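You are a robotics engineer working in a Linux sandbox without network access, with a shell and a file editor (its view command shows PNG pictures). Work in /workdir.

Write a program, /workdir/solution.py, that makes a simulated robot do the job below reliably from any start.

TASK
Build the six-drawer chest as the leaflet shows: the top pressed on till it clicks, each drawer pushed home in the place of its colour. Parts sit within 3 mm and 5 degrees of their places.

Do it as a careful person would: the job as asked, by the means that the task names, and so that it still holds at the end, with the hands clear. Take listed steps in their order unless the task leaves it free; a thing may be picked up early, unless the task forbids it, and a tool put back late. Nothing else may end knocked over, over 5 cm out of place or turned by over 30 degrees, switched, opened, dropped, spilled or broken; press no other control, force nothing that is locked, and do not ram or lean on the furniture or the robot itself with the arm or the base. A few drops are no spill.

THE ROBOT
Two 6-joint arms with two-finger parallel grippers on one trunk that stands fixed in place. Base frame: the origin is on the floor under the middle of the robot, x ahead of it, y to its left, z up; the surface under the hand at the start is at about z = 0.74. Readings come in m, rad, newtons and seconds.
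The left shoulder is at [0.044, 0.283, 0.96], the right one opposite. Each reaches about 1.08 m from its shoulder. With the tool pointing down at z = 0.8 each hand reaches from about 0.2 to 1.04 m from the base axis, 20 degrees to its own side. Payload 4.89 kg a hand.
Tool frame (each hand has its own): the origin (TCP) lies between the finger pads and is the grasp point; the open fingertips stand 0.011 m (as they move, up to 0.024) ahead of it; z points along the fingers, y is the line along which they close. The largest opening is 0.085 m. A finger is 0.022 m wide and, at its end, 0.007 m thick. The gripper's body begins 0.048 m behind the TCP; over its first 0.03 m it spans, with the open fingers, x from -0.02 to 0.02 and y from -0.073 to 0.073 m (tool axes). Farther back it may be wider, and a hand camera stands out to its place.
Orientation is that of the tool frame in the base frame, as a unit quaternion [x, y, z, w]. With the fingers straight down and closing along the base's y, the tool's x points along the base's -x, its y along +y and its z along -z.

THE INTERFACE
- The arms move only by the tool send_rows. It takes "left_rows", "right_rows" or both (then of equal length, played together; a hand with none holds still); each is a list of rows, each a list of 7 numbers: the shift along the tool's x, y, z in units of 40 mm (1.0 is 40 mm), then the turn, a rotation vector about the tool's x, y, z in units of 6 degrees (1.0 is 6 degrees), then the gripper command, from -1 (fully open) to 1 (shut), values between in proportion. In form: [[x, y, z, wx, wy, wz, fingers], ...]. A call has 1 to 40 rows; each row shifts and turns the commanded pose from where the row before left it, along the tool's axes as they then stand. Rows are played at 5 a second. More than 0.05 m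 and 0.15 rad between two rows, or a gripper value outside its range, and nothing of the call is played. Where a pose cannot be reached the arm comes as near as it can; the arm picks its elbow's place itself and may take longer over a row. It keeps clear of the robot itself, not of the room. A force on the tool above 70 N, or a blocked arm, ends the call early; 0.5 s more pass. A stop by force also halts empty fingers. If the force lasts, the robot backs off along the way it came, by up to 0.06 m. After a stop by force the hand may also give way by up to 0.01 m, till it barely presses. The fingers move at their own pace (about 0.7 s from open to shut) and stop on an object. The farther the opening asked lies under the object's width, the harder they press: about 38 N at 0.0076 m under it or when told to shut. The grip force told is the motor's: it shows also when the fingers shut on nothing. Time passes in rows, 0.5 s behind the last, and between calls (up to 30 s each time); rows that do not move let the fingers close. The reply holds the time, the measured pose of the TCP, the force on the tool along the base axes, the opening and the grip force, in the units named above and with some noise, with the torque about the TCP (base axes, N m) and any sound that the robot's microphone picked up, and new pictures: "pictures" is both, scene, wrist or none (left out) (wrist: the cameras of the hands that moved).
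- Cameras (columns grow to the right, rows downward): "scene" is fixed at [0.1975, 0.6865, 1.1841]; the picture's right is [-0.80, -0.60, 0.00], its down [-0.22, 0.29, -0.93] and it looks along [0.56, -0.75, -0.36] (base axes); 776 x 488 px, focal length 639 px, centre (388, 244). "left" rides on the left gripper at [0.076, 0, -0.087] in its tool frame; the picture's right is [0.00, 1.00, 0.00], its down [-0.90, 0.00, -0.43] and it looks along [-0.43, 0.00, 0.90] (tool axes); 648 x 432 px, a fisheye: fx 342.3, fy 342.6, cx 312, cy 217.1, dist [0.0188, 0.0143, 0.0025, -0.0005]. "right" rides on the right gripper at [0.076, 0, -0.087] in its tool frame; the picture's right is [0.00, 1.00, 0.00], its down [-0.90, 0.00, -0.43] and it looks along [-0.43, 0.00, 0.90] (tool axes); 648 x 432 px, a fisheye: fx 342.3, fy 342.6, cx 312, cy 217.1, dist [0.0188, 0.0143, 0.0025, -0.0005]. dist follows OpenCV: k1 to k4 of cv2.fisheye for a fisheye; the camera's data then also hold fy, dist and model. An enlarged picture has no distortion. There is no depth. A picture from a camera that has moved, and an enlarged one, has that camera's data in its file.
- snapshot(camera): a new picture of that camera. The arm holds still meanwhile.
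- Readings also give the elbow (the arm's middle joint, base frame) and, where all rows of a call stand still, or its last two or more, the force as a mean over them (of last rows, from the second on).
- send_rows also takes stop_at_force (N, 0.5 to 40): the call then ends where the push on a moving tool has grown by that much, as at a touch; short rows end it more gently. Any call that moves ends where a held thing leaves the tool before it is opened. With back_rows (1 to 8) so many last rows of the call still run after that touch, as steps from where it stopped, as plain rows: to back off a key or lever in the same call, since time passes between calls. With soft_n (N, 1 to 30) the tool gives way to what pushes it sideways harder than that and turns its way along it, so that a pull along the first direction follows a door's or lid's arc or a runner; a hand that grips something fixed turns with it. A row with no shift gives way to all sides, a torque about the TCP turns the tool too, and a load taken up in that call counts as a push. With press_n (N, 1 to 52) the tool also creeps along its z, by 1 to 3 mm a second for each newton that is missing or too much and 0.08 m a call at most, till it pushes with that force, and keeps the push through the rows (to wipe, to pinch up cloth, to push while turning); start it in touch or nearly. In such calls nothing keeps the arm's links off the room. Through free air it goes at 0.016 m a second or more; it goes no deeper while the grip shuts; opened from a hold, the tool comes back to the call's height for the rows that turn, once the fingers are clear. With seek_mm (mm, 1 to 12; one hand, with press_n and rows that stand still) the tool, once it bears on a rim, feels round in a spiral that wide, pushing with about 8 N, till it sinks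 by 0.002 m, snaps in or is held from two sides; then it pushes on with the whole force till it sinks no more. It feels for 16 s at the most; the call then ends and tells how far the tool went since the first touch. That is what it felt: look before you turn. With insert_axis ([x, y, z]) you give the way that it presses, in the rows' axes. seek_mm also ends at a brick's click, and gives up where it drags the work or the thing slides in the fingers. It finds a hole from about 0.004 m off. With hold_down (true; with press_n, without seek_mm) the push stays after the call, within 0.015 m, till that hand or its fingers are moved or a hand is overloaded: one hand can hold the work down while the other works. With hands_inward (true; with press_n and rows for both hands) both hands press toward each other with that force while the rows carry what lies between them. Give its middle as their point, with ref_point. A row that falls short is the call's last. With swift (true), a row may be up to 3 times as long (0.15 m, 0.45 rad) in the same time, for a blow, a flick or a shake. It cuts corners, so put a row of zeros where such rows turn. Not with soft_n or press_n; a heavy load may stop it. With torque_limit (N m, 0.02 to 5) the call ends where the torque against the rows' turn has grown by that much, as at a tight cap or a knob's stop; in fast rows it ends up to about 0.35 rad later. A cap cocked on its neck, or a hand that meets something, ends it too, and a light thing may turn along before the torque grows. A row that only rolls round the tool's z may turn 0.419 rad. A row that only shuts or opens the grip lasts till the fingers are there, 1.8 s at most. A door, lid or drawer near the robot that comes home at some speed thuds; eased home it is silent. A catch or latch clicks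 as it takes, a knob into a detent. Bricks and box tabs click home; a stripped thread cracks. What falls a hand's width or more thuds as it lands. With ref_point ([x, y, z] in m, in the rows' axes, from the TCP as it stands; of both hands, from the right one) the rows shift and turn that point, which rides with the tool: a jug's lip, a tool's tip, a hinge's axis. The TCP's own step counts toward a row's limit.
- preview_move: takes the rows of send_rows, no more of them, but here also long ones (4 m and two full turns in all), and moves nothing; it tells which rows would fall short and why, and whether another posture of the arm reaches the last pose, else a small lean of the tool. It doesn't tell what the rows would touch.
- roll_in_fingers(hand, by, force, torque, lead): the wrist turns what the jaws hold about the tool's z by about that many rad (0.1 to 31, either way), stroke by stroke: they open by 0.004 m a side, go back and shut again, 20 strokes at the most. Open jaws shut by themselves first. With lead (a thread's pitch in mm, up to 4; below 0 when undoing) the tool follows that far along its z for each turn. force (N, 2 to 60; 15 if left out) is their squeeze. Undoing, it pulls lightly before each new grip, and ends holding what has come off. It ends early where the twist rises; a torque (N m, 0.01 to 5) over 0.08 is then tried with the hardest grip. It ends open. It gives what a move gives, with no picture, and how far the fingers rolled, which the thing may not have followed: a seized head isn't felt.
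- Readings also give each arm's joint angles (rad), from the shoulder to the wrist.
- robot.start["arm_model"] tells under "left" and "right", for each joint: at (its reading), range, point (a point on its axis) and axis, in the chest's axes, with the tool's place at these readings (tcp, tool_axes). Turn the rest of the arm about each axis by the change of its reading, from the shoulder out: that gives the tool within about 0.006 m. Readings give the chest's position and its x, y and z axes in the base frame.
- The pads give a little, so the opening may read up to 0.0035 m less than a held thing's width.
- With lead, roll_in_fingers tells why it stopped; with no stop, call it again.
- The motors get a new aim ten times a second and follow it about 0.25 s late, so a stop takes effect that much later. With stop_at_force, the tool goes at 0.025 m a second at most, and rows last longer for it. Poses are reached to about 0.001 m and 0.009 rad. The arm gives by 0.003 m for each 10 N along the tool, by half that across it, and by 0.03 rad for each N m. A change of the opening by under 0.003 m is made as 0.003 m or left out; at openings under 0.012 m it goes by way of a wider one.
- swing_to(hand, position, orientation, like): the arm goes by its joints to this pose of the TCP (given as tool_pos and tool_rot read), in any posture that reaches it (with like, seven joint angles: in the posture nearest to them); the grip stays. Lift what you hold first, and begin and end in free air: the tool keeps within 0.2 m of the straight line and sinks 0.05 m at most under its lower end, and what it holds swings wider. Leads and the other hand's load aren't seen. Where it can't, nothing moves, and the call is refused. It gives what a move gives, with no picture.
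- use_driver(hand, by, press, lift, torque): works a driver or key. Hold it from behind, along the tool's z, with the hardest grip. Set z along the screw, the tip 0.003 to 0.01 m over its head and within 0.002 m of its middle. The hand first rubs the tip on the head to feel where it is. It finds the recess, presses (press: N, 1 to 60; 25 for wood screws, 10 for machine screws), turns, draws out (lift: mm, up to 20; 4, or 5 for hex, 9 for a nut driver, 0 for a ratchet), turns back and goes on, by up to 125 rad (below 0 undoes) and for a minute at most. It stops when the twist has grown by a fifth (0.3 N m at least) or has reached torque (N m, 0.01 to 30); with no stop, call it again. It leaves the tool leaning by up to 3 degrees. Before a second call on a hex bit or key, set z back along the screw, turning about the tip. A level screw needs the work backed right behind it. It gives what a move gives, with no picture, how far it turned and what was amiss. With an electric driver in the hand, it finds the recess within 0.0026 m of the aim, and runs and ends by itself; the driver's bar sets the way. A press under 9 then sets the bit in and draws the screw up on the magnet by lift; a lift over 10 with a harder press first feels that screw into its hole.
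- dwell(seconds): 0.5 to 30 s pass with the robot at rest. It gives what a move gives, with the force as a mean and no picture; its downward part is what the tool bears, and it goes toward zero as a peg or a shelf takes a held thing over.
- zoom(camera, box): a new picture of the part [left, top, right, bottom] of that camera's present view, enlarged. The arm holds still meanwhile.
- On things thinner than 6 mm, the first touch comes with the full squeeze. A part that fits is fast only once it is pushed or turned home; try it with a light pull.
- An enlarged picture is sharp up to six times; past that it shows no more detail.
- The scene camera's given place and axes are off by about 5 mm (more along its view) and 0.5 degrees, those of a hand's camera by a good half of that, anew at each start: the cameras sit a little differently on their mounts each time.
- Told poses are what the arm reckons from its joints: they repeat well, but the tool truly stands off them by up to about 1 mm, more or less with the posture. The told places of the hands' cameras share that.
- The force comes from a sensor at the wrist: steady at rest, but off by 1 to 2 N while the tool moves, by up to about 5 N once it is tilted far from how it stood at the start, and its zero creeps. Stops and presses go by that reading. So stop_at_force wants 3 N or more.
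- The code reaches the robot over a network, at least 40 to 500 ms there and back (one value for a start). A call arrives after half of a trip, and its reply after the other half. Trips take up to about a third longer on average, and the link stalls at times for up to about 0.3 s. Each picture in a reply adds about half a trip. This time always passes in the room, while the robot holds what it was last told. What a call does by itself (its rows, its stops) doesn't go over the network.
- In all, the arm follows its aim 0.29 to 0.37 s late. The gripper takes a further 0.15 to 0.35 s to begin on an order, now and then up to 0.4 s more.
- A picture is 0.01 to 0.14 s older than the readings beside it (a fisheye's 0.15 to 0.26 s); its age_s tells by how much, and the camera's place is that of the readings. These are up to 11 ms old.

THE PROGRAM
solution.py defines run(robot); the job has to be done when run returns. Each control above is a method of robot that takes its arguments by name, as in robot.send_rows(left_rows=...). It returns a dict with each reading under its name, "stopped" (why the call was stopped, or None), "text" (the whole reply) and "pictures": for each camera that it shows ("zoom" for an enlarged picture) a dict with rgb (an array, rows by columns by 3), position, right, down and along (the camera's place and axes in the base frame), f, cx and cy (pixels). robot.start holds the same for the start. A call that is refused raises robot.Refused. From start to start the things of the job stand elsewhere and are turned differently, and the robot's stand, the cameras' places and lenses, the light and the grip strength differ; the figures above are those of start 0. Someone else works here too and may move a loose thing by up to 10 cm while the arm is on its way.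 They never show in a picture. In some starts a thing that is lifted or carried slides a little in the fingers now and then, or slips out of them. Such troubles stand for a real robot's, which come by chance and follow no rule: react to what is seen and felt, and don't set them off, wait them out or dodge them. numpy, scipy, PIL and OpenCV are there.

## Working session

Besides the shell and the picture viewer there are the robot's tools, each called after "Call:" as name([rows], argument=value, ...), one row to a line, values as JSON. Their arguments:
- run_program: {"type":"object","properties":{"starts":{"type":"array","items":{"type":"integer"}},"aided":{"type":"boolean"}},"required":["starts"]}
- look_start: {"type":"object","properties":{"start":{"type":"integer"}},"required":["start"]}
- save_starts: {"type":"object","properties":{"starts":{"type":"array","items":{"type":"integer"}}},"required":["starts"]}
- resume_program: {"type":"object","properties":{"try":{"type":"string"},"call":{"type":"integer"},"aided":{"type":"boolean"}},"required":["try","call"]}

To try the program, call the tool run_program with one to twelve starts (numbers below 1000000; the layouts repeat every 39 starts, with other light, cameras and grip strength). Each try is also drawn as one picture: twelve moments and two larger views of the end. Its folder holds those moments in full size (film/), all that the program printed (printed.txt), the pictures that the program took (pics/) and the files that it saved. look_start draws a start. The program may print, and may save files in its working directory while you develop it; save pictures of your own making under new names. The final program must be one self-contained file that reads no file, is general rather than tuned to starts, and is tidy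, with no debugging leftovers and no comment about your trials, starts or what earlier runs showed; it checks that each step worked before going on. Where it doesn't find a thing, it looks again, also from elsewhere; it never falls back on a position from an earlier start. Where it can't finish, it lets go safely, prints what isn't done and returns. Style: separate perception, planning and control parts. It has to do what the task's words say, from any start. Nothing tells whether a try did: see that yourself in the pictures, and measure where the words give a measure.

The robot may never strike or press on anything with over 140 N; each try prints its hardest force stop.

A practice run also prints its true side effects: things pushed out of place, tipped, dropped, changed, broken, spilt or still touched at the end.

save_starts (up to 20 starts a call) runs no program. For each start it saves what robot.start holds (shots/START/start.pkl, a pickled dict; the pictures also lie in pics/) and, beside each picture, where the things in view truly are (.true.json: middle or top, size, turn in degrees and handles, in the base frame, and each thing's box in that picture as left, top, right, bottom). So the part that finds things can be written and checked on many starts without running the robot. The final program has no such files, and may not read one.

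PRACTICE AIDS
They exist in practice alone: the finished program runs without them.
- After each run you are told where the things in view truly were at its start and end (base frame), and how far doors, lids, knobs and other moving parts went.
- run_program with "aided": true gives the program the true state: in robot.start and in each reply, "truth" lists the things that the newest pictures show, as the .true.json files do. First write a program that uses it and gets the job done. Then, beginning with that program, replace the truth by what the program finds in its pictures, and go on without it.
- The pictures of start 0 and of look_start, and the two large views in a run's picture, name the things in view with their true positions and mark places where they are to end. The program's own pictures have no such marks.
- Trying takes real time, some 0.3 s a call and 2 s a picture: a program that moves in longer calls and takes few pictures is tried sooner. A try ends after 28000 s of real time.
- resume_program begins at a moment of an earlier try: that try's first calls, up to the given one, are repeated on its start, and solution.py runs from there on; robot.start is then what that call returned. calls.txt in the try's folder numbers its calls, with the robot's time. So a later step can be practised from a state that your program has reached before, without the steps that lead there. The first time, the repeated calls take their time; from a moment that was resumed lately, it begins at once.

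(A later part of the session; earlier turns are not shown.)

```bash
cd /workdir; cat src/p7_build.py
```

```text
class Builder:
    """Carries out the steps of the leaflet."""

    ATTEMPTS = 6
    SEATED = 2.0                    # the most that a part may be seen to stand out of its seat

    def __init__(self, robot):
        self.cell = Cell(robot)
        self.scene, self.survey, self.handler = self.cell.scene, Survey(self.cell), Handler(self.cell)
        self.done = {}              # for each finished step's title, the arm and the part
        self.clicks_before_top = 0

    def at(self, relative):
        return self.scene.frame.pose @ relative

    def carry_out(self, step):
        """Builds one part in; after trouble it frees the hands, looks at all parts afresh and tries again."""
        arm = part = None
        for attempt in range(self.ATTEMPTS):
            try:
                if attempt:
                    self.stand_down()
                if part is None or part.seat is None:
                    if attempt:
                        self.survey.find_parts()
                    arm, part = self.set_in(step)
                self.bring_home(arm, part, step)
                self.done[step.title] = arm, part
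                return
            except Trouble as trouble:
                print(f"{step.title}: {trouble}")
                debug_print("TROUBLE", trouble)  # DBG
                if STOP_AT_TROUBLE: raise  # DBG
                if isinstance(trouble, Lost):
                    trouble.part.pose = trouble.taken_from
        raise Trouble(f"{step.title} did not go in")

    def set_in(self, step):
        """Fetches a part and leaves it in or on its place; gives the arm and the part."""
        fetch, insert = {UPRIGHT: (self.fetch_upright, self.insert_plate), BACK: (self.fetch_back, self.insert_plate),
                         TOP: (self.fetch_top, self.insert_top), SHELF: (self.fetch_shelf, self.feed_in),
                         DRAWER: (self.fetch_drawer, self.feed_in)}[step.shape]
        if not any(step.suits(part) for part in self.scene.loose()):
            raise Trouble("the part for it is not to be seen")
        arm = fetch(step)
        part = arm.held
        checkpoint(self.cell, "fetched")  # DBG
        try:
            insert(arm, step)
        except Lost as lost:
            if np.linalg.norm(offset(self.at(step.seat), part.pose)[0]) > 125:
                raise
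            print(f"{step.title}: {lost} at its place")
            self.handler.release(arm, arm.grip.opening, 70 * step.outward)
        return arm, part

    def stand_down(self):
        """Puts back what a hand holds, and brings both hands away from the work."""
        for arm in self.cell.arms.values():
            if arm.held:
                self.handler.put_back(arm)
        for arm in self.cell.arms.values():
            self.cell.park(arm)

    def withdraw(self):
        """Ends with empty hands, clear of the work; a part that cannot be put back is set down where it is."""
        for _ in range(3):
            try:
                return self.stand_down()
            except Trouble as trouble:
                print(f"On withdrawing: {trouble}")
            for arm in self.cell.arms.values():
                with contextlib.suppress(Trouble):
                    if arm.held:
                        self.handler.set_down(arm, self.scene.board_height)

    def inspect(self, steps):
        """Looks at every drawer once more, and pushes home one that has come out."""
        for step in steps:
            if step.shape is DRAWER:
                arm, part = self.done.pop(step.title)
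                self.cell.park(self.cell.other(arm))
                self.bring_home(arm, part, step)
                self.done[step.title] = arm, part

    def fetch(self, step, grips, parts=None, places=None):
        """Takes up a part for the step by one of the grips, such that it can be carried in; gives the arm or None."""
        parts = parts or [part for part in self.scene.loose() if step.suits(part)]
        places = [self.at(step.seat) @ place for place in way_in(step)] if places is None else places
        way = self.handler.easiest(parts, grips, places)
        if way:
            self.handler.pick(*way)
        return way and way[0]

    def fetch_upright(self, step):
        return self.needed(self.fetch(step, [UPRIGHT_GRIP]))

    def fetch_back(self, step):
        """The hand that reaches the rack passes the sheet to the one that reaches the back of the frame."""
        giver = self.needed(self.fetch(step, BACK_GRIPS[:1], places=[]))
        return self.handler.hand_over(giver, BACK_GRIPS[1])

    def fetch_top(self, step):
        return self.needed(self.fetch(step, [top_grip(side, pitch) for side in (-1, 1) for pitch in (0, 12, 24)]))

    def fetch_shelf(self, step):
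        self.clear_lane(step)
        return self.needed(self.fetch(step, [shelf_grip(35)]))

    def fetch_drawer(self, step):
        """A drawer that no hand can take the right way round is first put down in front of the chest."""
        grips = [drawer_grip(18, 0, 25, opening) for opening in (68, 61)]
        drawers = self.clear_lane(step) or [part for part in self.scene.loose() if step.suits(part)]
        arm = self.fetch(step, grips, drawers)
        if not arm:
            places = [self.at(shift(-160, -10) @ turn(z=yaw) @ shift(-52)) for yaw in (0, 25, -25, 50, -50)]
            drawer = self.handler.move_drawer(drawers, self.scene.free_places(places, drawers))
            arm = self.fetch(step, grips, [drawer])
        return self.needed(arm)

    @staticmethod
    def needed(arm):
        if not arm:
            raise Trouble("no hand can take the part where it lies and bring it to its place")
        return arm

    def clear_lane(self, step):
        """Moves aside the drawers that lie in front of the step's opening, but for one that is to go in there."""
        space = lane(step).at(self.scene.frame.pose)
        blocking = [part for part in self.scene.loose() if part.shape is DRAWER and part.hull.clearance(space) < 0]
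        wanted = [part for part in blocking if step.suits(part)][:1]
        for drawer in blocking:
            if drawer not in wanted:
                places = self.scene.free_places([self.at(place) for place in spare_places()], [drawer], space)
                self.handler.move_drawer([drawer], places)
        return wanted

    def insert_plate(self, arm, step):
        part, handler = arm.held, self.handler
        seat = step.seat if step.shape is UPRIGHT else inverse(self.scene.frame.pose) @ arm.from_own_side(self.at(step.seat))
        self.thread(arm, seat, [self.at(seat) @ place for place in way_in(step)])
        # The fingers cannot follow the back sheet quite to the floor; it slides down the last bit by itself.
        lowest = -1.5 if step.shape is UPRIGHT else next(
            (z for z in range(40) if handler.room(arm, arm.tool_for(self.at(seat) @ shift(z=z)), 14, part) > 1.5), 40)
        met = arm.feel(arm.tool_for(self.at(seat) @ shift(z=lowest)), force=8, step=5)
        debug_print("  down", lowest, met, describe(inverse(self.at(seat)) @ part.pose), arm.force)  # DBG
        handler.release(arm, arm.grip.width + 12, (0, 0, 40))

    def thread(self, arm, seat, places):
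        """Threads the held plate into its two grooves, one corner after the other."""
        part, helper = arm.held, self.cell.other(arm)
        half = part.shape.solid.halves[:, 0].max()
        corners = np.array([(-half, 0, 0), (half, 0, 0)])
        hand_end = np.sign(arm.grip.tool[0, 3] - 1)
        tilt = np.degrees(1.75 / half)

        def entering(along, aside, height, tilt):
            """The plate over the grooves, with the corner under the hand lower than the other."""
            return (self.at(seat) @ shift(-hand_end * along, aside, POST_TOP - FLOOR + height)
                    @ about((hand_end * half, 0, 0), turn(y=hand_end * tilt)))

        self.cell.travel(arm, arm.tool_for(entering(0, 0, 18, tilt)))
        across = -helper.side * (80 if part.shape is UPRIGHT else 40)
        self.cell.go_to_view(helper, entering(0, 0, 30, 0)[:3, 3], 300, across, 40)
        region = transform(entering(0, 0, 0, 0), grid((-half - 15, half + 15), (-15, 15), (-30, 125)))
        self.handler.gauge(arm, region, helper, places)
        for aside in (0, 0, 0.4, -0.4, 0.8, -0.8):
            arm.move(arm.tool_for(entering(0.7, aside, 4, tilt)), step=10)
            self.handler.gauge(arm, region, helper, places)
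            arm.settle(entering(0.7, aside, 3, tilt), corners, (0.4, 0.25, 0.6))
            stages = ((0.7, -4.5, tilt), (-0.7, -4.5, tilt), (-0.3, -7, 0), (0, -20, 0))
            met = arm.feel(*(arm.tool_for(entering(along, aside, height, lean)) for along, height, lean in stages), force=3.5, step=1)
            debug_print("  threaded", not met, transform(inverse(entering(0, 0, 0, 0)) @ part.pose, corners).round(2).tolist(), arm.force)  # DBG
            if not met:
                return
            arm.move(shift(z=entering(0, 0, 8, 0)[2, 3] - part.pose[2, 3]) @ arm.aim, step=4)
            self.handler.gauge(arm, region, helper, places)
        raise Trouble(f"the {part.name} does not go into its grooves")

    def insert_top(self, arm, step):
        """Lowers the top onto its two pins."""
        part, helper = arm.held, self.cell.other(arm)
        holes = grid((-57.3,), (-65.8, 65.8), (0,))
        region = transform(self.at(step.seat), grid((-65, 65), (-85, 85), (-50, 25)))
        self.cell.travel(arm, arm.tool_for(self.at(step.seat) @ shift(z=24)))
        self.cell.go_to_view(helper, self.at(step.seat)[:3, 3], 300, -80 * helper.side, 40)
        self.clicks_before_top = self.cell.clicks
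        for x, y in ((0, 0), (0, 0), (0.6, 0), (-0.6, 0), (0, 0.6), (0, -0.6)):
            self.handler.gauge(arm, region, helper, [self.at(step.seat)])
            arm.settle(self.at(step.seat) @ shift(x, y, 11), holes, (0.5, 0.5, 1))
            arm.feel(arm.tool_for(self.at(step.seat) @ shift(x, y, -2)), force=5, step=1)
            debug_print("  down", describe(inverse(self.at(step.seat)) @ part.pose), arm.force)  # DBG
            self.handler.gauge(arm, region, helper)
            if np.abs(transform(inverse(self.at(step.seat)) @ part.pose, holes) - holes).max() < 3:
                return self.handler.release(arm, arm.grip.opening, (0, 0, 40))
            arm.move(shift(z=15) @ arm.aim, step=5)
        raise Trouble("the top does not go onto its pins")

    def feed_in(self, arm, step):
        """Feeds a shelf or a drawer into its opening, as far as the fingers can follow."""
        part = arm.held
        start, ready, *inward = feeding_path(step)
        region = transform(self.at(step.seat), grid((-110, 0), (-60, 60), (-12, 75)))
        self.handler.lower(arm, self.at(step.seat) @ start)
        for aside, higher in ((0, 0), (0, 0), (0, 1), (0, -1), (0.8, 0), (-0.8, 0)):
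            self.handler.gauge(arm, region, places=[self.at(step.seat) @ place for place in way_in(step)])
            opening = self.at(step.seat) @ shift(0, aside, higher)
            arm.settle(opening @ ready, grid((0, 112), (0,), (0,)), (1, 0.5, 0.7))
            met = arm.feel(*(arm.tool_for(opening @ place) for place in inward), force=4, step=3)
            debug_print("  slid", met, describe(inverse(self.at(step.seat)) @ part.pose), arm.force)  # DBG
            if not met:
                arm.feel(shift(z=0.3 - inward[-1][2, 3] - higher) @ arm.aim, force=3, step=2)
                return self.handler.release(arm, arm.grip.opening, (-70, 0, 10))
            arm.move(shift(x=(opening @ start)[0, 3] - part.pose[0, 3]) @ arm.aim, step=5)
        raise Trouble(f"the {part.name} does not go into its opening")

    def standing_out(self, arm, part, step):
        """Looks how far a part stands out of its seat."""
        scene, seat = self.scene, self.at(step.seat)
        expected = float(np.clip(offset(seat, part.pose)[0] @ step.outward, 0, 70))
        distances = [0 if part.shape is BACK else expected, *range(0, 72, 8)]
        outline = part.shape.edges[:, :3]
        outer_end = outline[outline @ step.outward > (outline @ step.outward).max() - 45]
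        region = np.vstack([transform(seat @ pose(out * step.outward), outer_end) for out in (-25, expected + 25)])
        for yaw, pitch in ((-20 * arm.side, 20), (0, 35), (20 * arm.side, 20), (-45 * arm.side, 35)):
            self.cell.go_to_view(arm, region.mean(0), 260, yaw, pitch)
            chest, seen = scene.chest(part), Body(part.shape, seat)
            views = [self.cell.look(arm, region)]
            rating = fit_inserted(seen, step.seat, step.outward, distances, chest, views, scene.loose(part))
            distance, angle = offset(chest.pose @ step.seat, seen.pose)
            out = distance @ step.outward
            debug_print("  seat", part.name, round(rating, 2), describe(inverse(chest.pose @ step.seat) @ seen.pose), "frame", describe(chest.pose))  # DBG
            debug_draw("seat " + part.name, views, [seen, chest], scene.loose(part))  # DBG
            if rating >= FOUND and np.linalg.norm(distance - out * step.outward) < 2.8 and np.linalg.norm(angle) < 4:
                part.seat = step.seat @ pose(out * step.outward * (out > self.SEATED))
                scene.move_frame(chest.pose)
                return out
        part.seat = None
        raise Trouble(f"the {part.name} is not seen in its place")

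    def top_clicked(self):
        return self.cell.clicks > self.clicks_before_top

    def bring_home(self, arm, part, step):
        """Pushes a part till it is seen to sit in its place, and the top till it clicks as well."""
        for attempt in range(4):
            out = self.standing_out(arm, part, step)
            if out <= self.SEATED and (part.shape is not TOP or self.top_clicked()):
                return
            self.push(arm, part, step, out, attempt)
        raise Trouble(f"the {part.name} does not go home")

    def push(self, arm, part, step, out, attempt):
        """Pushes a part home with the shut fingers, harder at each attempt."""
        def tool(distance):
            return self.at(step.seat) @ pose(distance * step.outward) @ touch

        touch = max(pushing_poses(part.shape), key=lambda each: round(min(
            self.handler.ease_at(arm, part, [self.at(step.seat) @ pose(distance * step.outward) @ each
                                             for distance in (0, out + 20)], 0), 2), 1))
        arm.set_opening(0)
        self.cell.travel(arm, tool(out + 20))
        arm.feel(tool(3), force=5 + 3 * attempt, step=4)
        met = arm.feel(tool(-0.7), force=4 + 3 * attempt, step=1)
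        debug_print("  pushed", met, (inverse(self.at(step.seat)) @ arm.tool @ inverse(touch))[:3, 3].round(1), arm.force)  # DBG
        if part.shape is TOP and not self.top_clicked():
            arm.press((0, 0, -15 - 4 * attempt), force=40)
        part.pose = self.at(step.seat)
        arm.move(tool(55), step=15)
        arm.set_opening(68)


def run(robot):
    robot = debug_robot(robot)  # DBG
    builder = Builder(robot)
    steps = []
    if STATE: builder.survey.run = lambda: restore(builder, STATE)  # DBG
    try:
        builder.survey.run()
        checkpoint(builder.cell, "surveyed")  # DBG
        steps = leaflet_steps(builder.scene.colours)
        for step in steps:
            if step.title in builder.done: continue  # DBG
            debug_print("STEP", step.title, step.colour)  # DBG
            builder.carry_out(step)
            checkpoint(builder.cell, "placed")  # DBG
        builder.inspect(steps)
    except Trouble as trouble:
        print(f"Stopping: {trouble}")
        if STOP_AT_TROUBLE: raise  # DBG
    builder.withdraw()
    left_over = [step.title for step in steps if step.title not in builder.done] if steps else ["the whole chest"]
    print(f"Not done: {', '.join(left_over)}" if left_over else "The chest is built.")
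```

```bash
cd /workdir; sed -n 1,290p src/p2_perception.py
```

```text
# ======================================================================================
# Perception
# ======================================================================================

def told_pose(picture):
    axes = np.array([picture["right"], picture["down"], picture["along"]]).T
    return pose(1000 * np.asarray(picture["position"]), Rotation.from_matrix(axes).as_matrix())


def colour_masks(rgb):
    """Where a picture is clearly red, yellow or blue; where it is tinted so, even under glare; where grey or white."""
    red, green, blue = cv2.GaussianBlur(rgb, (0, 0), 0.8).astype(np.float32).transpose(2, 0, 1) + 4
    masks = {"red": (red > 1.55 * green) & (blue > 0.6 * green) & (red > 1.4 * blue),
             "yellow": (red < 1.7 * green) & (blue < 0.58 * green),
             "blue": (blue > 1.3 * red) & (blue > 1.15 * green),
             "grey": (red < 1.3 * blue) & (blue < 1.45 * red)}
    masks["tinted"] = (masks["red"] | (blue < 0.68 * green) | ((red > 1.12 * green) & (blue > 0.9 * green))
                       | ((blue > 1.14 * red) & (blue > 1.06 * green)))
    masks["white"] = masks["grey"] & (blue > min(np.median(red), 150))
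    return masks


class Camera:
    """The camera on one hand, and how it truly sits on its mount."""

    def __init__(self, robot, hand, tool):
        self.robot, self.hand = robot, hand
        self.lens = robot.snapshot(camera=hand)["pictures"][hand]
        self.on_tool = inverse(tool) @ told_pose(self.lens)
        self.mount_error = np.eye(4)

    def fisheye_pixels(self, tool, points):
        local = transform(inverse(tool @ self.on_tool @ self.mount_error), points)
        radius = np.hypot(local[:, 0], local[:, 1]) + 1e-9
        angle = np.arctan2(radius, local[:, 2])
        bent = angle * np.polyval([*self.lens["dist"][::-1], 1], angle ** 2)
        focal, centre = (self.lens["f"], self.lens["fy"]), (self.lens["cx"], self.lens["cy"])
        return local[:, :2] * (bent / radius)[:, None] * focal + centre

    def look(self, tool, points, blockers):
        """An enlarged picture of the points, as far as they are in view."""
        height, width = self.lens["rgb"].shape[:2]
        pixels = np.clip(self.fisheye_pixels(tool, points), 0, (width, height))
        low, high = pixels.min(0), pixels.max(0)
        size = np.minimum(np.maximum(high - low + 12, 64), (width, height))
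        corner = np.clip((low + high - size) / 2, 0, (width, height) - size)
        box = [int(value) for value in (*corner, *(corner + size))]
        return View(self.robot.zoom(camera=self.hand, box=box)["pictures"]["zoom"], self, blockers)


class View:
    """An undistorted picture with its camera's pose, and the grippers that may stand in it."""

    DIRECTIONS = 8

    def __init__(self, picture, camera, blockers):
        self.rgb, self.camera, self.blockers = np.ascontiguousarray(picture["rgb"]), camera, blockers
        self.focal, self.centre = picture["f"], np.array([picture["cx"], picture["cy"]])
        self.told = told_pose(picture)
        self.arm_error = np.eye(4)
        self.colours = colour_masks(self.rgb)
        self._tones, self._distances = {}, None

    @property
    def pose(self):
        return self.told @ self.camera.mount_error @ self.arm_error

    def project(self, points):
        """The points' pixels, and whether they lie within the picture."""
        local = transform(inverse(self.pose), points)
        pixels = self.focal * local[..., :2] / np.maximum(local[..., 2:], 1) + self.centre
        inside = (local[..., 2] > 20) & (pixels > 4).all(-1) & (pixels < np.array(self.rgb.shape[1::-1]) - 4).all(-1)
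        return pixels, inside

    def ray(self, pixel):
        return unit(np.insert((pixel - self.centre) / self.focal, 2, 1, axis=-1) @ self.pose[:3, :3].T)

    def tones(self, blur):
        """The picture, smoothed, on a scale where dark and light edges count alike."""
        if blur not in self._tones:
            self._tones[blur] = cv2.GaussianBlur(20 * np.sqrt(self.rgb.astype(np.float32) + 8), (0, 0), blur)
        return self._tones[blur]

    def edge_distances(self):
        """For each direction of edge, how far each pixel lies from such an edge."""
        if self._distances is None:
            slopes = np.array([cv2.Sobel(self.tones(1.0), cv2.CV_32F, *order) for order in ((1, 0), (0, 1))])
            strongest = (slopes ** 2).sum(0).argmax(2)[None, ..., None]
            across, down = np.take_along_axis(slopes, strongest, 3)[..., 0]
            edges = cv2.Canny(across.astype(np.int16), down.astype(np.int16), 16, 28, L2gradient=True) > 0
            direction = np.degrees(np.arctan2(down, across)) + 90
            self._distances = np.array([
                cv2.distanceTransform(np.uint8(~(edges & (np.abs(wrap(2 * (direction - angle))) < 44))), cv2.DIST_L2, 3)
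                for angle in np.arange(self.DIRECTIONS) * 180 / self.DIRECTIONS])
        return self._distances

    def corners(self):
        """Where two straight edges meet: the ray to each such corner, and the normals of the planes through its edges."""
        tones = np.uint8(np.clip(self.tones(0.6) - 70, 0, 255))
        found = [cv2.createLineSegmentDetector().detect(tones[..., channel].copy())[0] for channel in (0, 2)]
        ends = np.vstack([np.zeros((0, 1, 4)), *(each for each in found if each is not None)]).reshape(-1, 2, 2) + 0.5
        ends = ends[np.linalg.norm(ends[:, 1] - ends[:, 0], axis=1) > 18]
        ends = np.vstack([ends, ends[:, ::-1]])
        along = unit(ends[:, 1] - ends[:, 0])
        meeting = np.linalg.norm(ends[:, None, 0] - ends[:, 0], axis=2) < 13
        pairs = np.argwhere(meeting & (along @ (along[:, ::-1] * (1, -1)).T > 0.3))
        planes = unit(np.cross(self.ray(ends[:, 0]), self.ray(ends[:, 1])))[pairs]
        return unit(np.cross(planes[:, 0], planes[:, 1])), planes

    def edges_across(self, pixels, normals, reach, blur):
        """The strongest edges along each normal: their offsets in pixels, and their strengths up to 1."""
        steps = np.arange(-reach, reach + 1)
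        profile = 0
        for aside in (-2, 0, 2):
            spots = pixels + aside * normals[:, ::-1] * (1, -1) - 0.5
            spots = np.float32(spots[:, None] + steps[:, None] * normals[:, None])
            profile = profile + cv2.remap(self.tones(blur), spots[..., 0], spots[..., 1], cv2.INTER_LINEAR,
                                          borderMode=cv2.BORDER_REPLICATE) / 3
        slope = np.linalg.norm(profile[:, 2:] - profile[:, :-2], axis=2) / 2
        before, here, after = slope[:, :-2], slope[:, 1:-1], slope[:, 2:]
        peak = (here > before) & (here >= after) & (here > 1.8 / np.sqrt(blur))
        offsets = steps[2:-2] + peak * 0.5 * (before - after) / np.minimum(before - 2 * here + after, -1e-6)
        strengths = peak * here / (here + 5)
        best = np.argsort(-strengths, axis=1)[:, :6]
        return np.take_along_axis(offsets, best, 1), np.take_along_axis(strengths, best, 1)


class Sighting:
    """The edges of one body that one view should show."""

    def __init__(self, view, body, others, edges=None):
        self.view, self.body = view, body
        edges = body.shape.edges if edges is None else edges
        edges = edges[view.project(transform(body.pose, edges[:, :3]))[1]]
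        solids = Boxes.joined([view.blockers, *(each.solid for each in {body, *others})])
        self.edges = edges[~solids.hide(transform(body.pose, edges[:, :3]), view.pose[:3, 3])]

    def measure(self, scale):
        """Looks for edges within a few times scale of where the body's pose puts them.

        Gives for each edge point its place, the direction in space across the edge, the offsets
        of the edges found along it, their strengths and how exactly they can be told.
        """
        view = self.view
        points = transform(self.body.pose, self.edges[:, :3])
        rays = points - view.pose[:3, 3]
        across = np.cross(rays, self.edges[:, 3:] @ self.body.pose[:3, :3].T)
        across /= np.linalg.norm(across, axis=1, keepdims=True) + 1e-9
        normals = across @ view.pose[:3, :2]
        normals /= np.linalg.norm(normals, axis=1, keepdims=True) + 1e-9
        pixels, inside = view.project(points)
        density = np.maximum(((view.project(points + 0.01 * across)[0] - pixels) * normals).sum(1) / 0.01, 0.05)
        typical = scale * np.median(density)
        offsets, strengths = view.edges_across(pixels, normals, int(max(6, 3 * typical + 3)), max(1, round(typical / 4)))
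        return points, across, offsets / density[:, None], strengths * inside[:, None], np.maximum(scale, 0.6 / density)


def count_edges(body, views, others, edges, scale):
    """How many edge points of a body the views show where its pose puts them, and how many they should show."""
    found = total = 0
    for view in views:
        sighting = Sighting(view, body, others, edges)
        if len(sighting.edges):
            _, _, offsets, strengths, widths = sighting.measure(scale)
            found += ((np.abs(offsets) < 1.6 * widths[:, None]) & (strengths > 0)).any(1).sum()
            total += len(offsets)
    return found, total


def support(body, views, others=(), edges=None, least=0.3):
    """The share of the body's visible edges that the views bear out.

    It is lessened where less than the share least of all the edges is visible.
    """
    edges = body.shape.edges if edges is None else edges
    found, total = count_edges(body, views, others, edges, 0.2)
    return found / max(total, least * len(edges))


def refine(views, bodies, freedom, scales, others=(), arm_error=(0.5, 0.05), mount_error=None):
    """Moves bodies so that their edges fall on those in the views.

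    freedom maps each body that may move to the spreads of its shift and turn (own axes) and the
    point that it turns about; the other bodies only help to place the views. Each view may be
    off by arm_error, and with mount_error the cameras' mounts are calibrated as well.
    """
    priors = {body: spreads for body, (spreads, _) in freedom.items()}
    priors.update({view: np.repeat(arm_error, 3) for view in views})
    if mount_error:
        priors.update({view.camera: np.repeat(mount_error, 3) for view in views})
    slots = {key: slice(6 * index, 6 * index + 6) for index, key in enumerate(priors)}
    stiffness = np.concatenate(list(priors.values())) ** -2.0
    total = np.zeros(len(stiffness))
    for view in views:
        view.arm_error = np.eye(4)

    def leverage(matrix, points, across):
        return np.hstack([across @ matrix[:3, :3],
                          np.radians(np.cross(points - matrix[:3, 3], across) @ matrix[:3, :3])])

    for stage, scale in enumerate(scales):
        if stage % 3 == 0:
            sightings = [Sighting(view, body, [*bodies, *others]) for view in views for body in bodies]
            sightings = [sighting for sighting in sightings if len(sighting.edges)]
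        if not sightings:
            return
        blocks = []
        for sighting in sightings:
            view, body = sighting.view, sighting.body
            points, across, *found = sighting.measure(scale)
            slopes = np.zeros((len(points), len(total)))
            if body in freedom:
                slopes[:, slots[body]] = leverage(body.pose @ pose(freedom[body][1]), points, across)
            for key in {view, view.camera} & set(slots):
                slopes[:, slots[key]] = -leverage(view.pose, points, across)
            blocks.append((slopes, *found))
        step = robust_step(*map(np.concatenate, zip(*blocks)), stiffness, total)
        total += step
        for key, slot in slots.items():
            motion = pose(step[slot][:3]) @ turn(*step[slot][3:])
            if key in freedom:
                key.pose = key.pose @ about(freedom[key][1], motion)
            elif key in views:
                key.arm_error = key.arm_error @ motion
            else:
                key.mount_error = key.mount_error @ motion


def robust_step(slopes, offsets, strengths, widths, stiffness, total):
    """Least squares in which each edge point leans on the found edges that suit it best."""
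    step = np.zeros(len(total))
    for _ in range(8):
        shares = strengths * np.exp(-0.5 * ((offsets - (slopes @ step)[:, None]) / widths[:, None]) ** 2)
        shares /= shares.sum(1, keepdims=True) + 0.05
        weights = 0.1 / widths ** 2      # neighbouring points on an edge are far from independent
        normal = slopes.T @ (slopes * (weights * shares.sum(1))[:, None]) + np.diag(stiffness)
        step = np.linalg.solve(normal, slopes.T @ (weights * (shares * offsets).sum(1)) - stiffness * total)
    return step


def placed(points, poses):
    """The points under each of many poses."""
    return points @ poses[:, :3, :3].swapaxes(1, 2) + poses[:, None, :3, 3]


def colour_scores(shape, poses, view):
    """For each pose, the share of the shape's inner points that have its look."""
    pixels, inside = view.project(placed(shape.inner, poses))
    pixels = np.where(inside[..., None], pixels, 0).astype(int)
    return (view.colours[shape.look][pixels[..., 1], pixels[..., 0]] & inside).mean(1)


def outline_scores(outline, poses, view, tolerance):
    """For each pose, how much of the outline lies within tolerance of an edge that runs the same way."""
    pixels, inside = view.project(placed(outline[:, :3], poses))
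    along = view.project(placed(outline[:, :3] + outline[:, 3:6], poses))[0] - pixels
    rays = (view.pose[:3, 3] - poses[:, None, :3, 3]) @ poses[:, :3, :3] - outline[:, :3]
    facing = np.einsum("npk,pfk->npf", rays, outline[:, 6:12].reshape(-1, 2, 3)).max(2) > 0
    direction = np.rint(np.arctan2(along[..., 1], along[..., 0]) / np.pi * View.DIRECTIONS).astype(int)
    pixels = np.where(inside[..., None], pixels, 0).astype(int)
    apart = view.edge_distances()[direction % View.DIRECTIONS, pixels[..., 1], pixels[..., 0]]
    apart = apart * np.linalg.norm(rays[:, :1], axis=2) / view.focal
    return (np.exp(-0.5 * (apart / tolerance) ** 2) * (inside & facing)).sum(1) / (facing.sum(1) + 1)


def rank_poses(shape, poses, views, by_all=False):
    """The more promising of many poses, best first.

    Each is judged by the view that suits it best, or by all that face it; then two at least must.
    """
    def scores(score):
        table = np.zeros((len(views), len(poses)))
        for view, row in zip(views, table):
            shown = np.flatnonzero(view.project(placed(shape.centre[None], poses)[:, 0])[1])
            if by_all:
                shown = shown[faces(view, shape, poses[shown])]
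            for batch in np.array_split(shown, len(shown) // 2000 + 1):
                row[batch] = score(poses[batch], view) + 1e-6
        return table.sum(0) / np.maximum((table > 0).sum(0), 2) if by_all else table.max(0)

    poses = poses[scores(lambda batch, view: colour_scores(shape, batch, view)) >= 0.6]
    for points in (24, 200):
        order = np.argsort(-scores(lambda batch, view: outline_scores(shape.outline[:points], batch, view, 2.5)))
        poses = poses[order[:6000]]
    return poses


def faces(view, shape, poses):
    """For each pose, whether the view has most of the shape in it, and not edge-on."""
    points = placed(shape.inner, poses)
```

```bash
cd /workdir; sed -n 290,551p src/p2_perception.py
```

```text
    points = placed(shape.inner, poses)
    slant = (unit(points.mean(1) - view.pose[:3, 3]) * (poses[:, :3, :3] @ shape.normal)).sum(1)
    return (view.project(points)[1].mean(1) > 0.6) & (np.abs(slant) > 0.2)


def distinct(shape, poses, apart):
    """Yields the poses in their order, but for those that lie near an earlier one."""
    while len(poses):
        yield poses[0]
        ends = placed(shape.inner[[0, -1]], poses)
        poses = poses[np.linalg.norm(ends - ends[0], axis=2).max(1) > apart]


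def level_poses(shape, views, middle, half_size, yaws):
    """Level poses at the height of middle, all over a region, wherever the views show the shape's look."""
    spots = grid(spread(half_size[0], 4), spread(half_size[1], 4), (0,)) + middle
    coloured = np.zeros(len(spots), bool)
    for view in views:
        pixels, inside = view.project(spots + (0, 0, shape.centre[2]))
        pixels = np.where(inside[:, None], pixels, 0).astype(int)
        coloured |= cv2.dilate(np.uint8(view.colours[shape.look]), np.ones((9, 9)))[pixels[:, 1], pixels[:, 0]] & inside > 0
    turned = np.array([turn(z=yaw) @ shift(*-shape.centre[:2]) for yaw in yaws])
    poses = np.repeat(turned[None], coloured.sum(), 0)
    poses[..., :3, 3] += spots[coloured, None]
    return poses.reshape(-1, 4, 4)


COARSE_TO_FINE = (3, 2, 1.3, 0.8, 0.5, 0.3, 0.2)
FIXED = 1e-3
LYING = (6, 6, 1.0, FIXED, FIXED, 6)
STANDING = (6, 6, 1.0, 1.5, 0.3, 6)
FOUND = 0.6                         # the least support of a part that counts as seen
FOUND_LEVEL = {DRAWER: 0.68, SHELF: 0.8, TOP: 0.8}      # less may mean that such a part does not lie level


def resting_freedom(body):
    return {body: (STANDING if body.shape in (UPRIGHT, BACK) else LYING, body.shape.centre * (1, 1, 0))}


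def showing(body, views):
    return [view for view in views if view.project(transform(body.pose, body.shape.inner))[1].mean() > 0.6]


def fit_resting(body, views, others, arm_error=(0.5, 0.05)):
    """Refines the pose of a part that rests on the board; gives its support."""
    views = showing(body, views)
    refine(views, [body], resting_freedom(body), COARSE_TO_FINE, others, arm_error)
    return support(body, views, others)


def fit_to_chest(part, spreads, pivot, starts, chest, views, others):
    """Refines where a part and the chest are, one against the other; gives the part's support.

    The starting poses are tried in turn till one fits well; else the best is kept.
    """
    freedom = {part: (spreads, pivot), chest: ((1, 1, 0.6, FIXED, FIXED, 0.4), (0, 0, 0))}
    datum, fits = chest.pose, []
    for start in starts:
        part.pose, chest.pose = start, datum
        refine(views, [part, chest], freedom, (*COARSE_TO_FINE, 0.12, 0.12), others)
        fits.append((support(part, views, [chest, *others], least=0.08), part.pose, chest.pose))
        if fits[-1][0] >= 0.8:
            break
    debug_print("    fits", [round(float(fit[0]), 2) for fit in fits])  # DBG
    rating, part.pose, chest.pose = max(fits, key=lambda fit: fit[0])
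    return rating


def fit_held(part, tool, chest, views, others):
    """Fits a held part, which can slide along the pads and turn about their normal, but hardly otherwise.

    The holding hand's own camera has the back sheet edge-on, and alone tells nothing of such a slide.
    """
    def starts():
        yield expected
        turned = np.array([about(in_part[:3, 3], turn(*angle * normal)) for angle in spread(30, 2)])
        slid = np.array([shift(*along * (1 - normal[:2]), z) for along, z in grid(spread(60, 3), spread(15, 3))])
        poses = expected @ (turned[:, None] @ slid).reshape(-1, 4, 4)
        scores = sum(outline_scores(part.shape.outline[:120], poses, view, 1.5) for view in views)
        yield from itertools.islice(distinct(part.shape, poses[np.argsort(-scores)], 5), 5)

    expected, in_part = part.pose, inverse(part.pose) @ tool
    normal = np.abs(in_part[:3, 1]).round()
    edge_on = part.shape is BACK and len(views) == 1
    slide, twist = (FIXED, FIXED) if edge_on else (3.0, 4.0)
    spreads = (*np.where(normal, 0.4, slide), *np.where(normal, twist, 0.6))
    return fit_to_chest(part, spreads, in_part[:3, 3], [expected] if edge_on else starts(), chest, views, others)


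def fit_inserted(part, seat, outward, distances, chest, views, others):
    """Fits a part that stands out of its seat by about one of the distances."""
    starts = [chest.pose @ seat @ pose(distance * outward) for distance in distances]
    spreads = (*np.maximum((0.5, 1.0, 0.3), 4 * np.abs(outward)), 0.6, 0.6, 0.8)
    return fit_to_chest(part, spreads, part.shape.centre, starts, chest, views, others)


def drawer_colour(body, views):
    inside = transform(body.pose, grid(range(2, 112, 4), range(-26, 27, 4), (15,)))
    votes = np.zeros(len(DRAWER_COLOURS))
    for view in views:
        pixels, shown = view.project(inside)
        columns, rows = pixels[shown].astype(int).T
        votes += [view.colours[colour][rows, columns].sum() for colour in DRAWER_COLOURS]
    return DRAWER_COLOURS[votes.argmax()]


def find(shape, views, poses, count, others=(), likely=(), arm_error=(0.5, 0.05)):
    """Up to count parts of one kind that rest at the likely poses or near any of the others, where no other part does."""
    def outside(body):
        return poses[body.hull.distances(placed(shape.centre[None], poses)[:, 0]) > 7]

    for other in others:
        poses = outside(other)
    poses, found = np.array([*likely, *rank_poses(shape, poses, views)]), []
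    for _ in range(count + len(likely) + 6):
        if len(found) == count or not len(poses):
            break
        guesses = [Body(shape, poses[0])]
        if shape is DRAWER:
            guesses += [Body(shape, poses[0] @ about(shape.centre + (x, 0, 0), turn(z=180))) for x in (-1.5, 1)]
        fits = [fit_resting(guess, views, others, arm_error) for guess in guesses]
        body = guesses[np.argmax(fits)]
        debug_print("  candidate", body.name, describe(body.pose), np.round(fits, 2))  # DBG
        ends = placed(shape.inner[[0, -1]], poses)
        poses = poses[np.linalg.norm(ends - ends[0], axis=2).max(1) > 12]
        if max(fits) >= FOUND_LEVEL.get(shape, FOUND) and stands_free(body, [*others, *found]):
            identify(body, views, others)
            found.append(body)
            poses = outside(body)
    return found


def stands_free(body, others):
    """Whether a body takes up no space that others do."""
    return body.solid.clearance(Boxes.joined(other.solid for other in others)) > -2.5


def identify(body, views, others):
    """Tells a drawer's colour, and the front of a top or a shelf."""
    if body.shape is DRAWER:
        body.colour = drawer_colour(body, views)
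    elif len(body.shape.marks):
        right_way_round(body, views, others)


def space_corners(views):
    """A pose at each right-angled corner that the views agree on, with x and y along its edges."""
    frames, corners = [np.zeros((0, 4, 4))], {view: view.corners() for view in views}
    for first, second in itertools.permutations(views, 2):
        (rays, planes), (other_rays, other_planes) = corners[first], corners[second]
        base = second.pose[:3, 3] - first.pose[:3, 3]
        if not 40 < np.linalg.norm(base) < 450:
            continue
        mine, theirs = np.nonzero(np.abs(unit(np.cross(rays, base)) @ other_rays.T) < 0.004)
        rays, planes, other_rays, other_planes = rays[mine], planes[mine], other_rays[theirs], other_planes[theirs]
        across = np.cross(rays, other_rays)
        depths = (np.cross(base, other_rays) * across).sum(1) / ((across ** 2).sum(1) + 1e-9)
        # The edge whose two planes cross more steeply fixes the other one, which is square to it.
        crossed = np.cross(planes, other_planes)
        steepness = np.linalg.norm(crossed, axis=2, keepdims=True)
        edges = unit(np.where(steepness > steepness[:, ::-1], crossed, np.cross(crossed[:, ::-1], planes)))
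        edges *= np.sign((np.cross(rays[:, None], edges) * planes).sum(2, keepdims=True))
        agreement = (unit(np.cross(other_rays[:, None], edges)) * other_planes).sum(2).min(1)
        good = (depths > 150) & (depths < 750) & (steepness.max((1, 2)) > 0.1) & (agreement > np.cos(np.radians(3)))
        frames.append([pose(first.pose[:3, 3] + depth * ray, np.array([*pair, np.cross(*pair)]).T)
                       for depth, ray, pair in zip(depths[good], rays[good], edges[good])] or frames[0])
    frames = np.concatenate(frames)
    cells = np.rint(frames[:, :3] * (8, 8, 0, 1 / 3)).reshape(-1, 12)
    _, firsts, votes = np.unique(cells, axis=0, return_index=True, return_counts=True)
    return frames[firsts[votes > 1]]


def fit_fallen(body, views, others):
    """Refines the pose of a part that may lie anyhow; gives its support, which needs its length and its width."""
    views = [view for view in views if faces(view, body.shape, body.pose[None])[0]]
    if len(views) < 2:
        return 0.0
    refine(views, [body], {body: ((6,) * 6, body.shape.centre)}, COARSE_TO_FINE, others)
    edges = body.shape.edges
    return np.sqrt(np.prod([support(body, views, others, edges[edges[:, 3 + axis] > 0.999], least=0.6)
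                            for axis in np.flatnonzero(body.shape.normal == 0)]))


def fallen_candidates(shape, views, corners, others):
    """What may be a fallen part with one of the corners; each is given with its support."""
    poses = (corners[:, None] @ np.linalg.inv(shape.corners)).reshape(-1, 4, 4)
    poses = rank_poses(shape, poses[placed(shape.inner, poses)[..., 2].min(1) > TABLE_HEIGHT - 3], views, by_all=True)
    for _ in range(6):
        if len(poses):
            body = Body(shape, poses[0])
            rating = fit_fallen(body, views, others)
            debug_print("  fallen?", body.name, describe(body.pose), round(rating, 2), stands_free(body, others))  # DBG
            if rating > FOUND - 0.15 and stands_free(body, others):
                yield rating, body
            middles, normals = placed(shape.hull.centres[:1], poses)[:, 0], poses[:, :3, :3] @ shape.normal
            poses = poses[(np.linalg.norm(middles - middles[0], axis=1) > 10) | (np.abs(normals @ normals[0]) < 0.97)]


def right_way_up(body, views, others):
    """Fits a fallen part, whose outline is much the same four ways round; gives its support."""
    def evidence(guess):
        rating = fit_fallen(guess, views, others)
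        found, total = count_edges(guess, views, others, shape.all_edges, 0.4)
        debug_print("  way up", describe(guess.pose), round(rating, 2), found, total - found)  # DBG
        return 2 * found - total, rating, guess.pose

    shape = body.shape
    fit_fallen(body, views, others)
    guesses = [Body(shape, body.pose @ motion) for motion in (np.eye(4), *shape.half_turns)]
    _, rating, best = max(map(evidence, guesses), key=lambda each: each[0])
    body.pose = max((best @ motion for motion in shape.symmetries), key=lambda each: each[0, 0] + 2 * each[2, 2])
    identify(body, views, others)
    return rating


def right_way_round(body, views, others):
    """Turns a top or a shelf end for end if its marks show at the other end; tells if they showed."""
    reversed_pose = body.pose @ about(body.shape.centre, turn(z=180))
    ratings = [support(Body(body.shape, each), views, others, body.shape.marks, least=0.5)
               for each in (body.pose, reversed_pose)]
    debug_print("  marks", body.name, np.round(ratings, 2))  # DBG
    if ratings[1] > ratings[0] + 0.25:
        body.pose = reversed_pose
    return abs(ratings[1] - ratings[0]) > 0.25


def read_leaflet(view, least_fill):
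    """Finds the drawing of the finished chest: six fronts in two columns, two of each colour.

    Gives the colours by row from the bottom and by column from the left, and the drawing's
    pixel; or None.
    """
    masks = np.array([view.colours[colour] for colour in DRAWER_COLOURS])
    coloured = cv2.morphologyEx(np.uint8(masks.any(0)), cv2.MORPH_OPEN, np.ones((2, 2)))
    joint = int(view.focal / 100) + 1
    count, labels = cv2.connectedComponents(cv2.dilate(coloured, np.ones((joint, joint))))
    up = view.pose[2, :2] / np.linalg.norm(view.pose[2, :2])
    right = np.array([-up[1], up[0]])
    best_fill, best = least_fill, None
    for label in range(1, count):
        pixels = np.argwhere((labels == label) & (coloured > 0))[:, ::-1]
        if len(pixels) < 250 or not masks[:, pixels[:, 1], pixels[:, 0]].any(1).all():
            continue
        corners = [pixels[np.argmax(pixels @ (across * right + height * up))]
                   for across, height in ((-1, -1), (1, -1), (1, 1), (-1, 1))]
        if not 0.8 < np.linalg.norm(corners[1] - corners[0]) / (np.linalg.norm(corners[3] - corners[0]) + 1) < 2.2:
            continue
        warp = cv2.getPerspectiveTransform(np.float32(corners), np.float32([(0, 0), (60, 0), (60, 60), (0, 60)]))
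        fills = np.array([cv2.warpPerspective(np.float32(mask), warp, (60, 60)).reshape(3, 20, 2, 30).mean((1, 3))
                          for mask in masks])
        winners = fills.argmax(0)
        fill = (2 * fills.max(0) - fills.sum(0)).min()
        debug_print("  leaflet cluster", pixels.mean(0).round(), len(pixels), winners.tolist(), round(fill, 2))  # DBG
        if fill > best_fill and (np.bincount(winners.ravel(), minlength=3) == 2).all():
            best_fill, best = fill, ([[DRAWER_COLOURS[index] for index in row] for row in winners], np.mean(corners, 0))
    return best


def triangulate(sightlines):
    """The point nearest to some lines, each given by a point and a direction."""
    across = [np.eye(3) - np.outer(direction, direction) for _, direction in sightlines]
    return np.linalg.solve(sum(across), sum(matrix @ point for matrix, (point, _) in zip(across, sightlines)))
```

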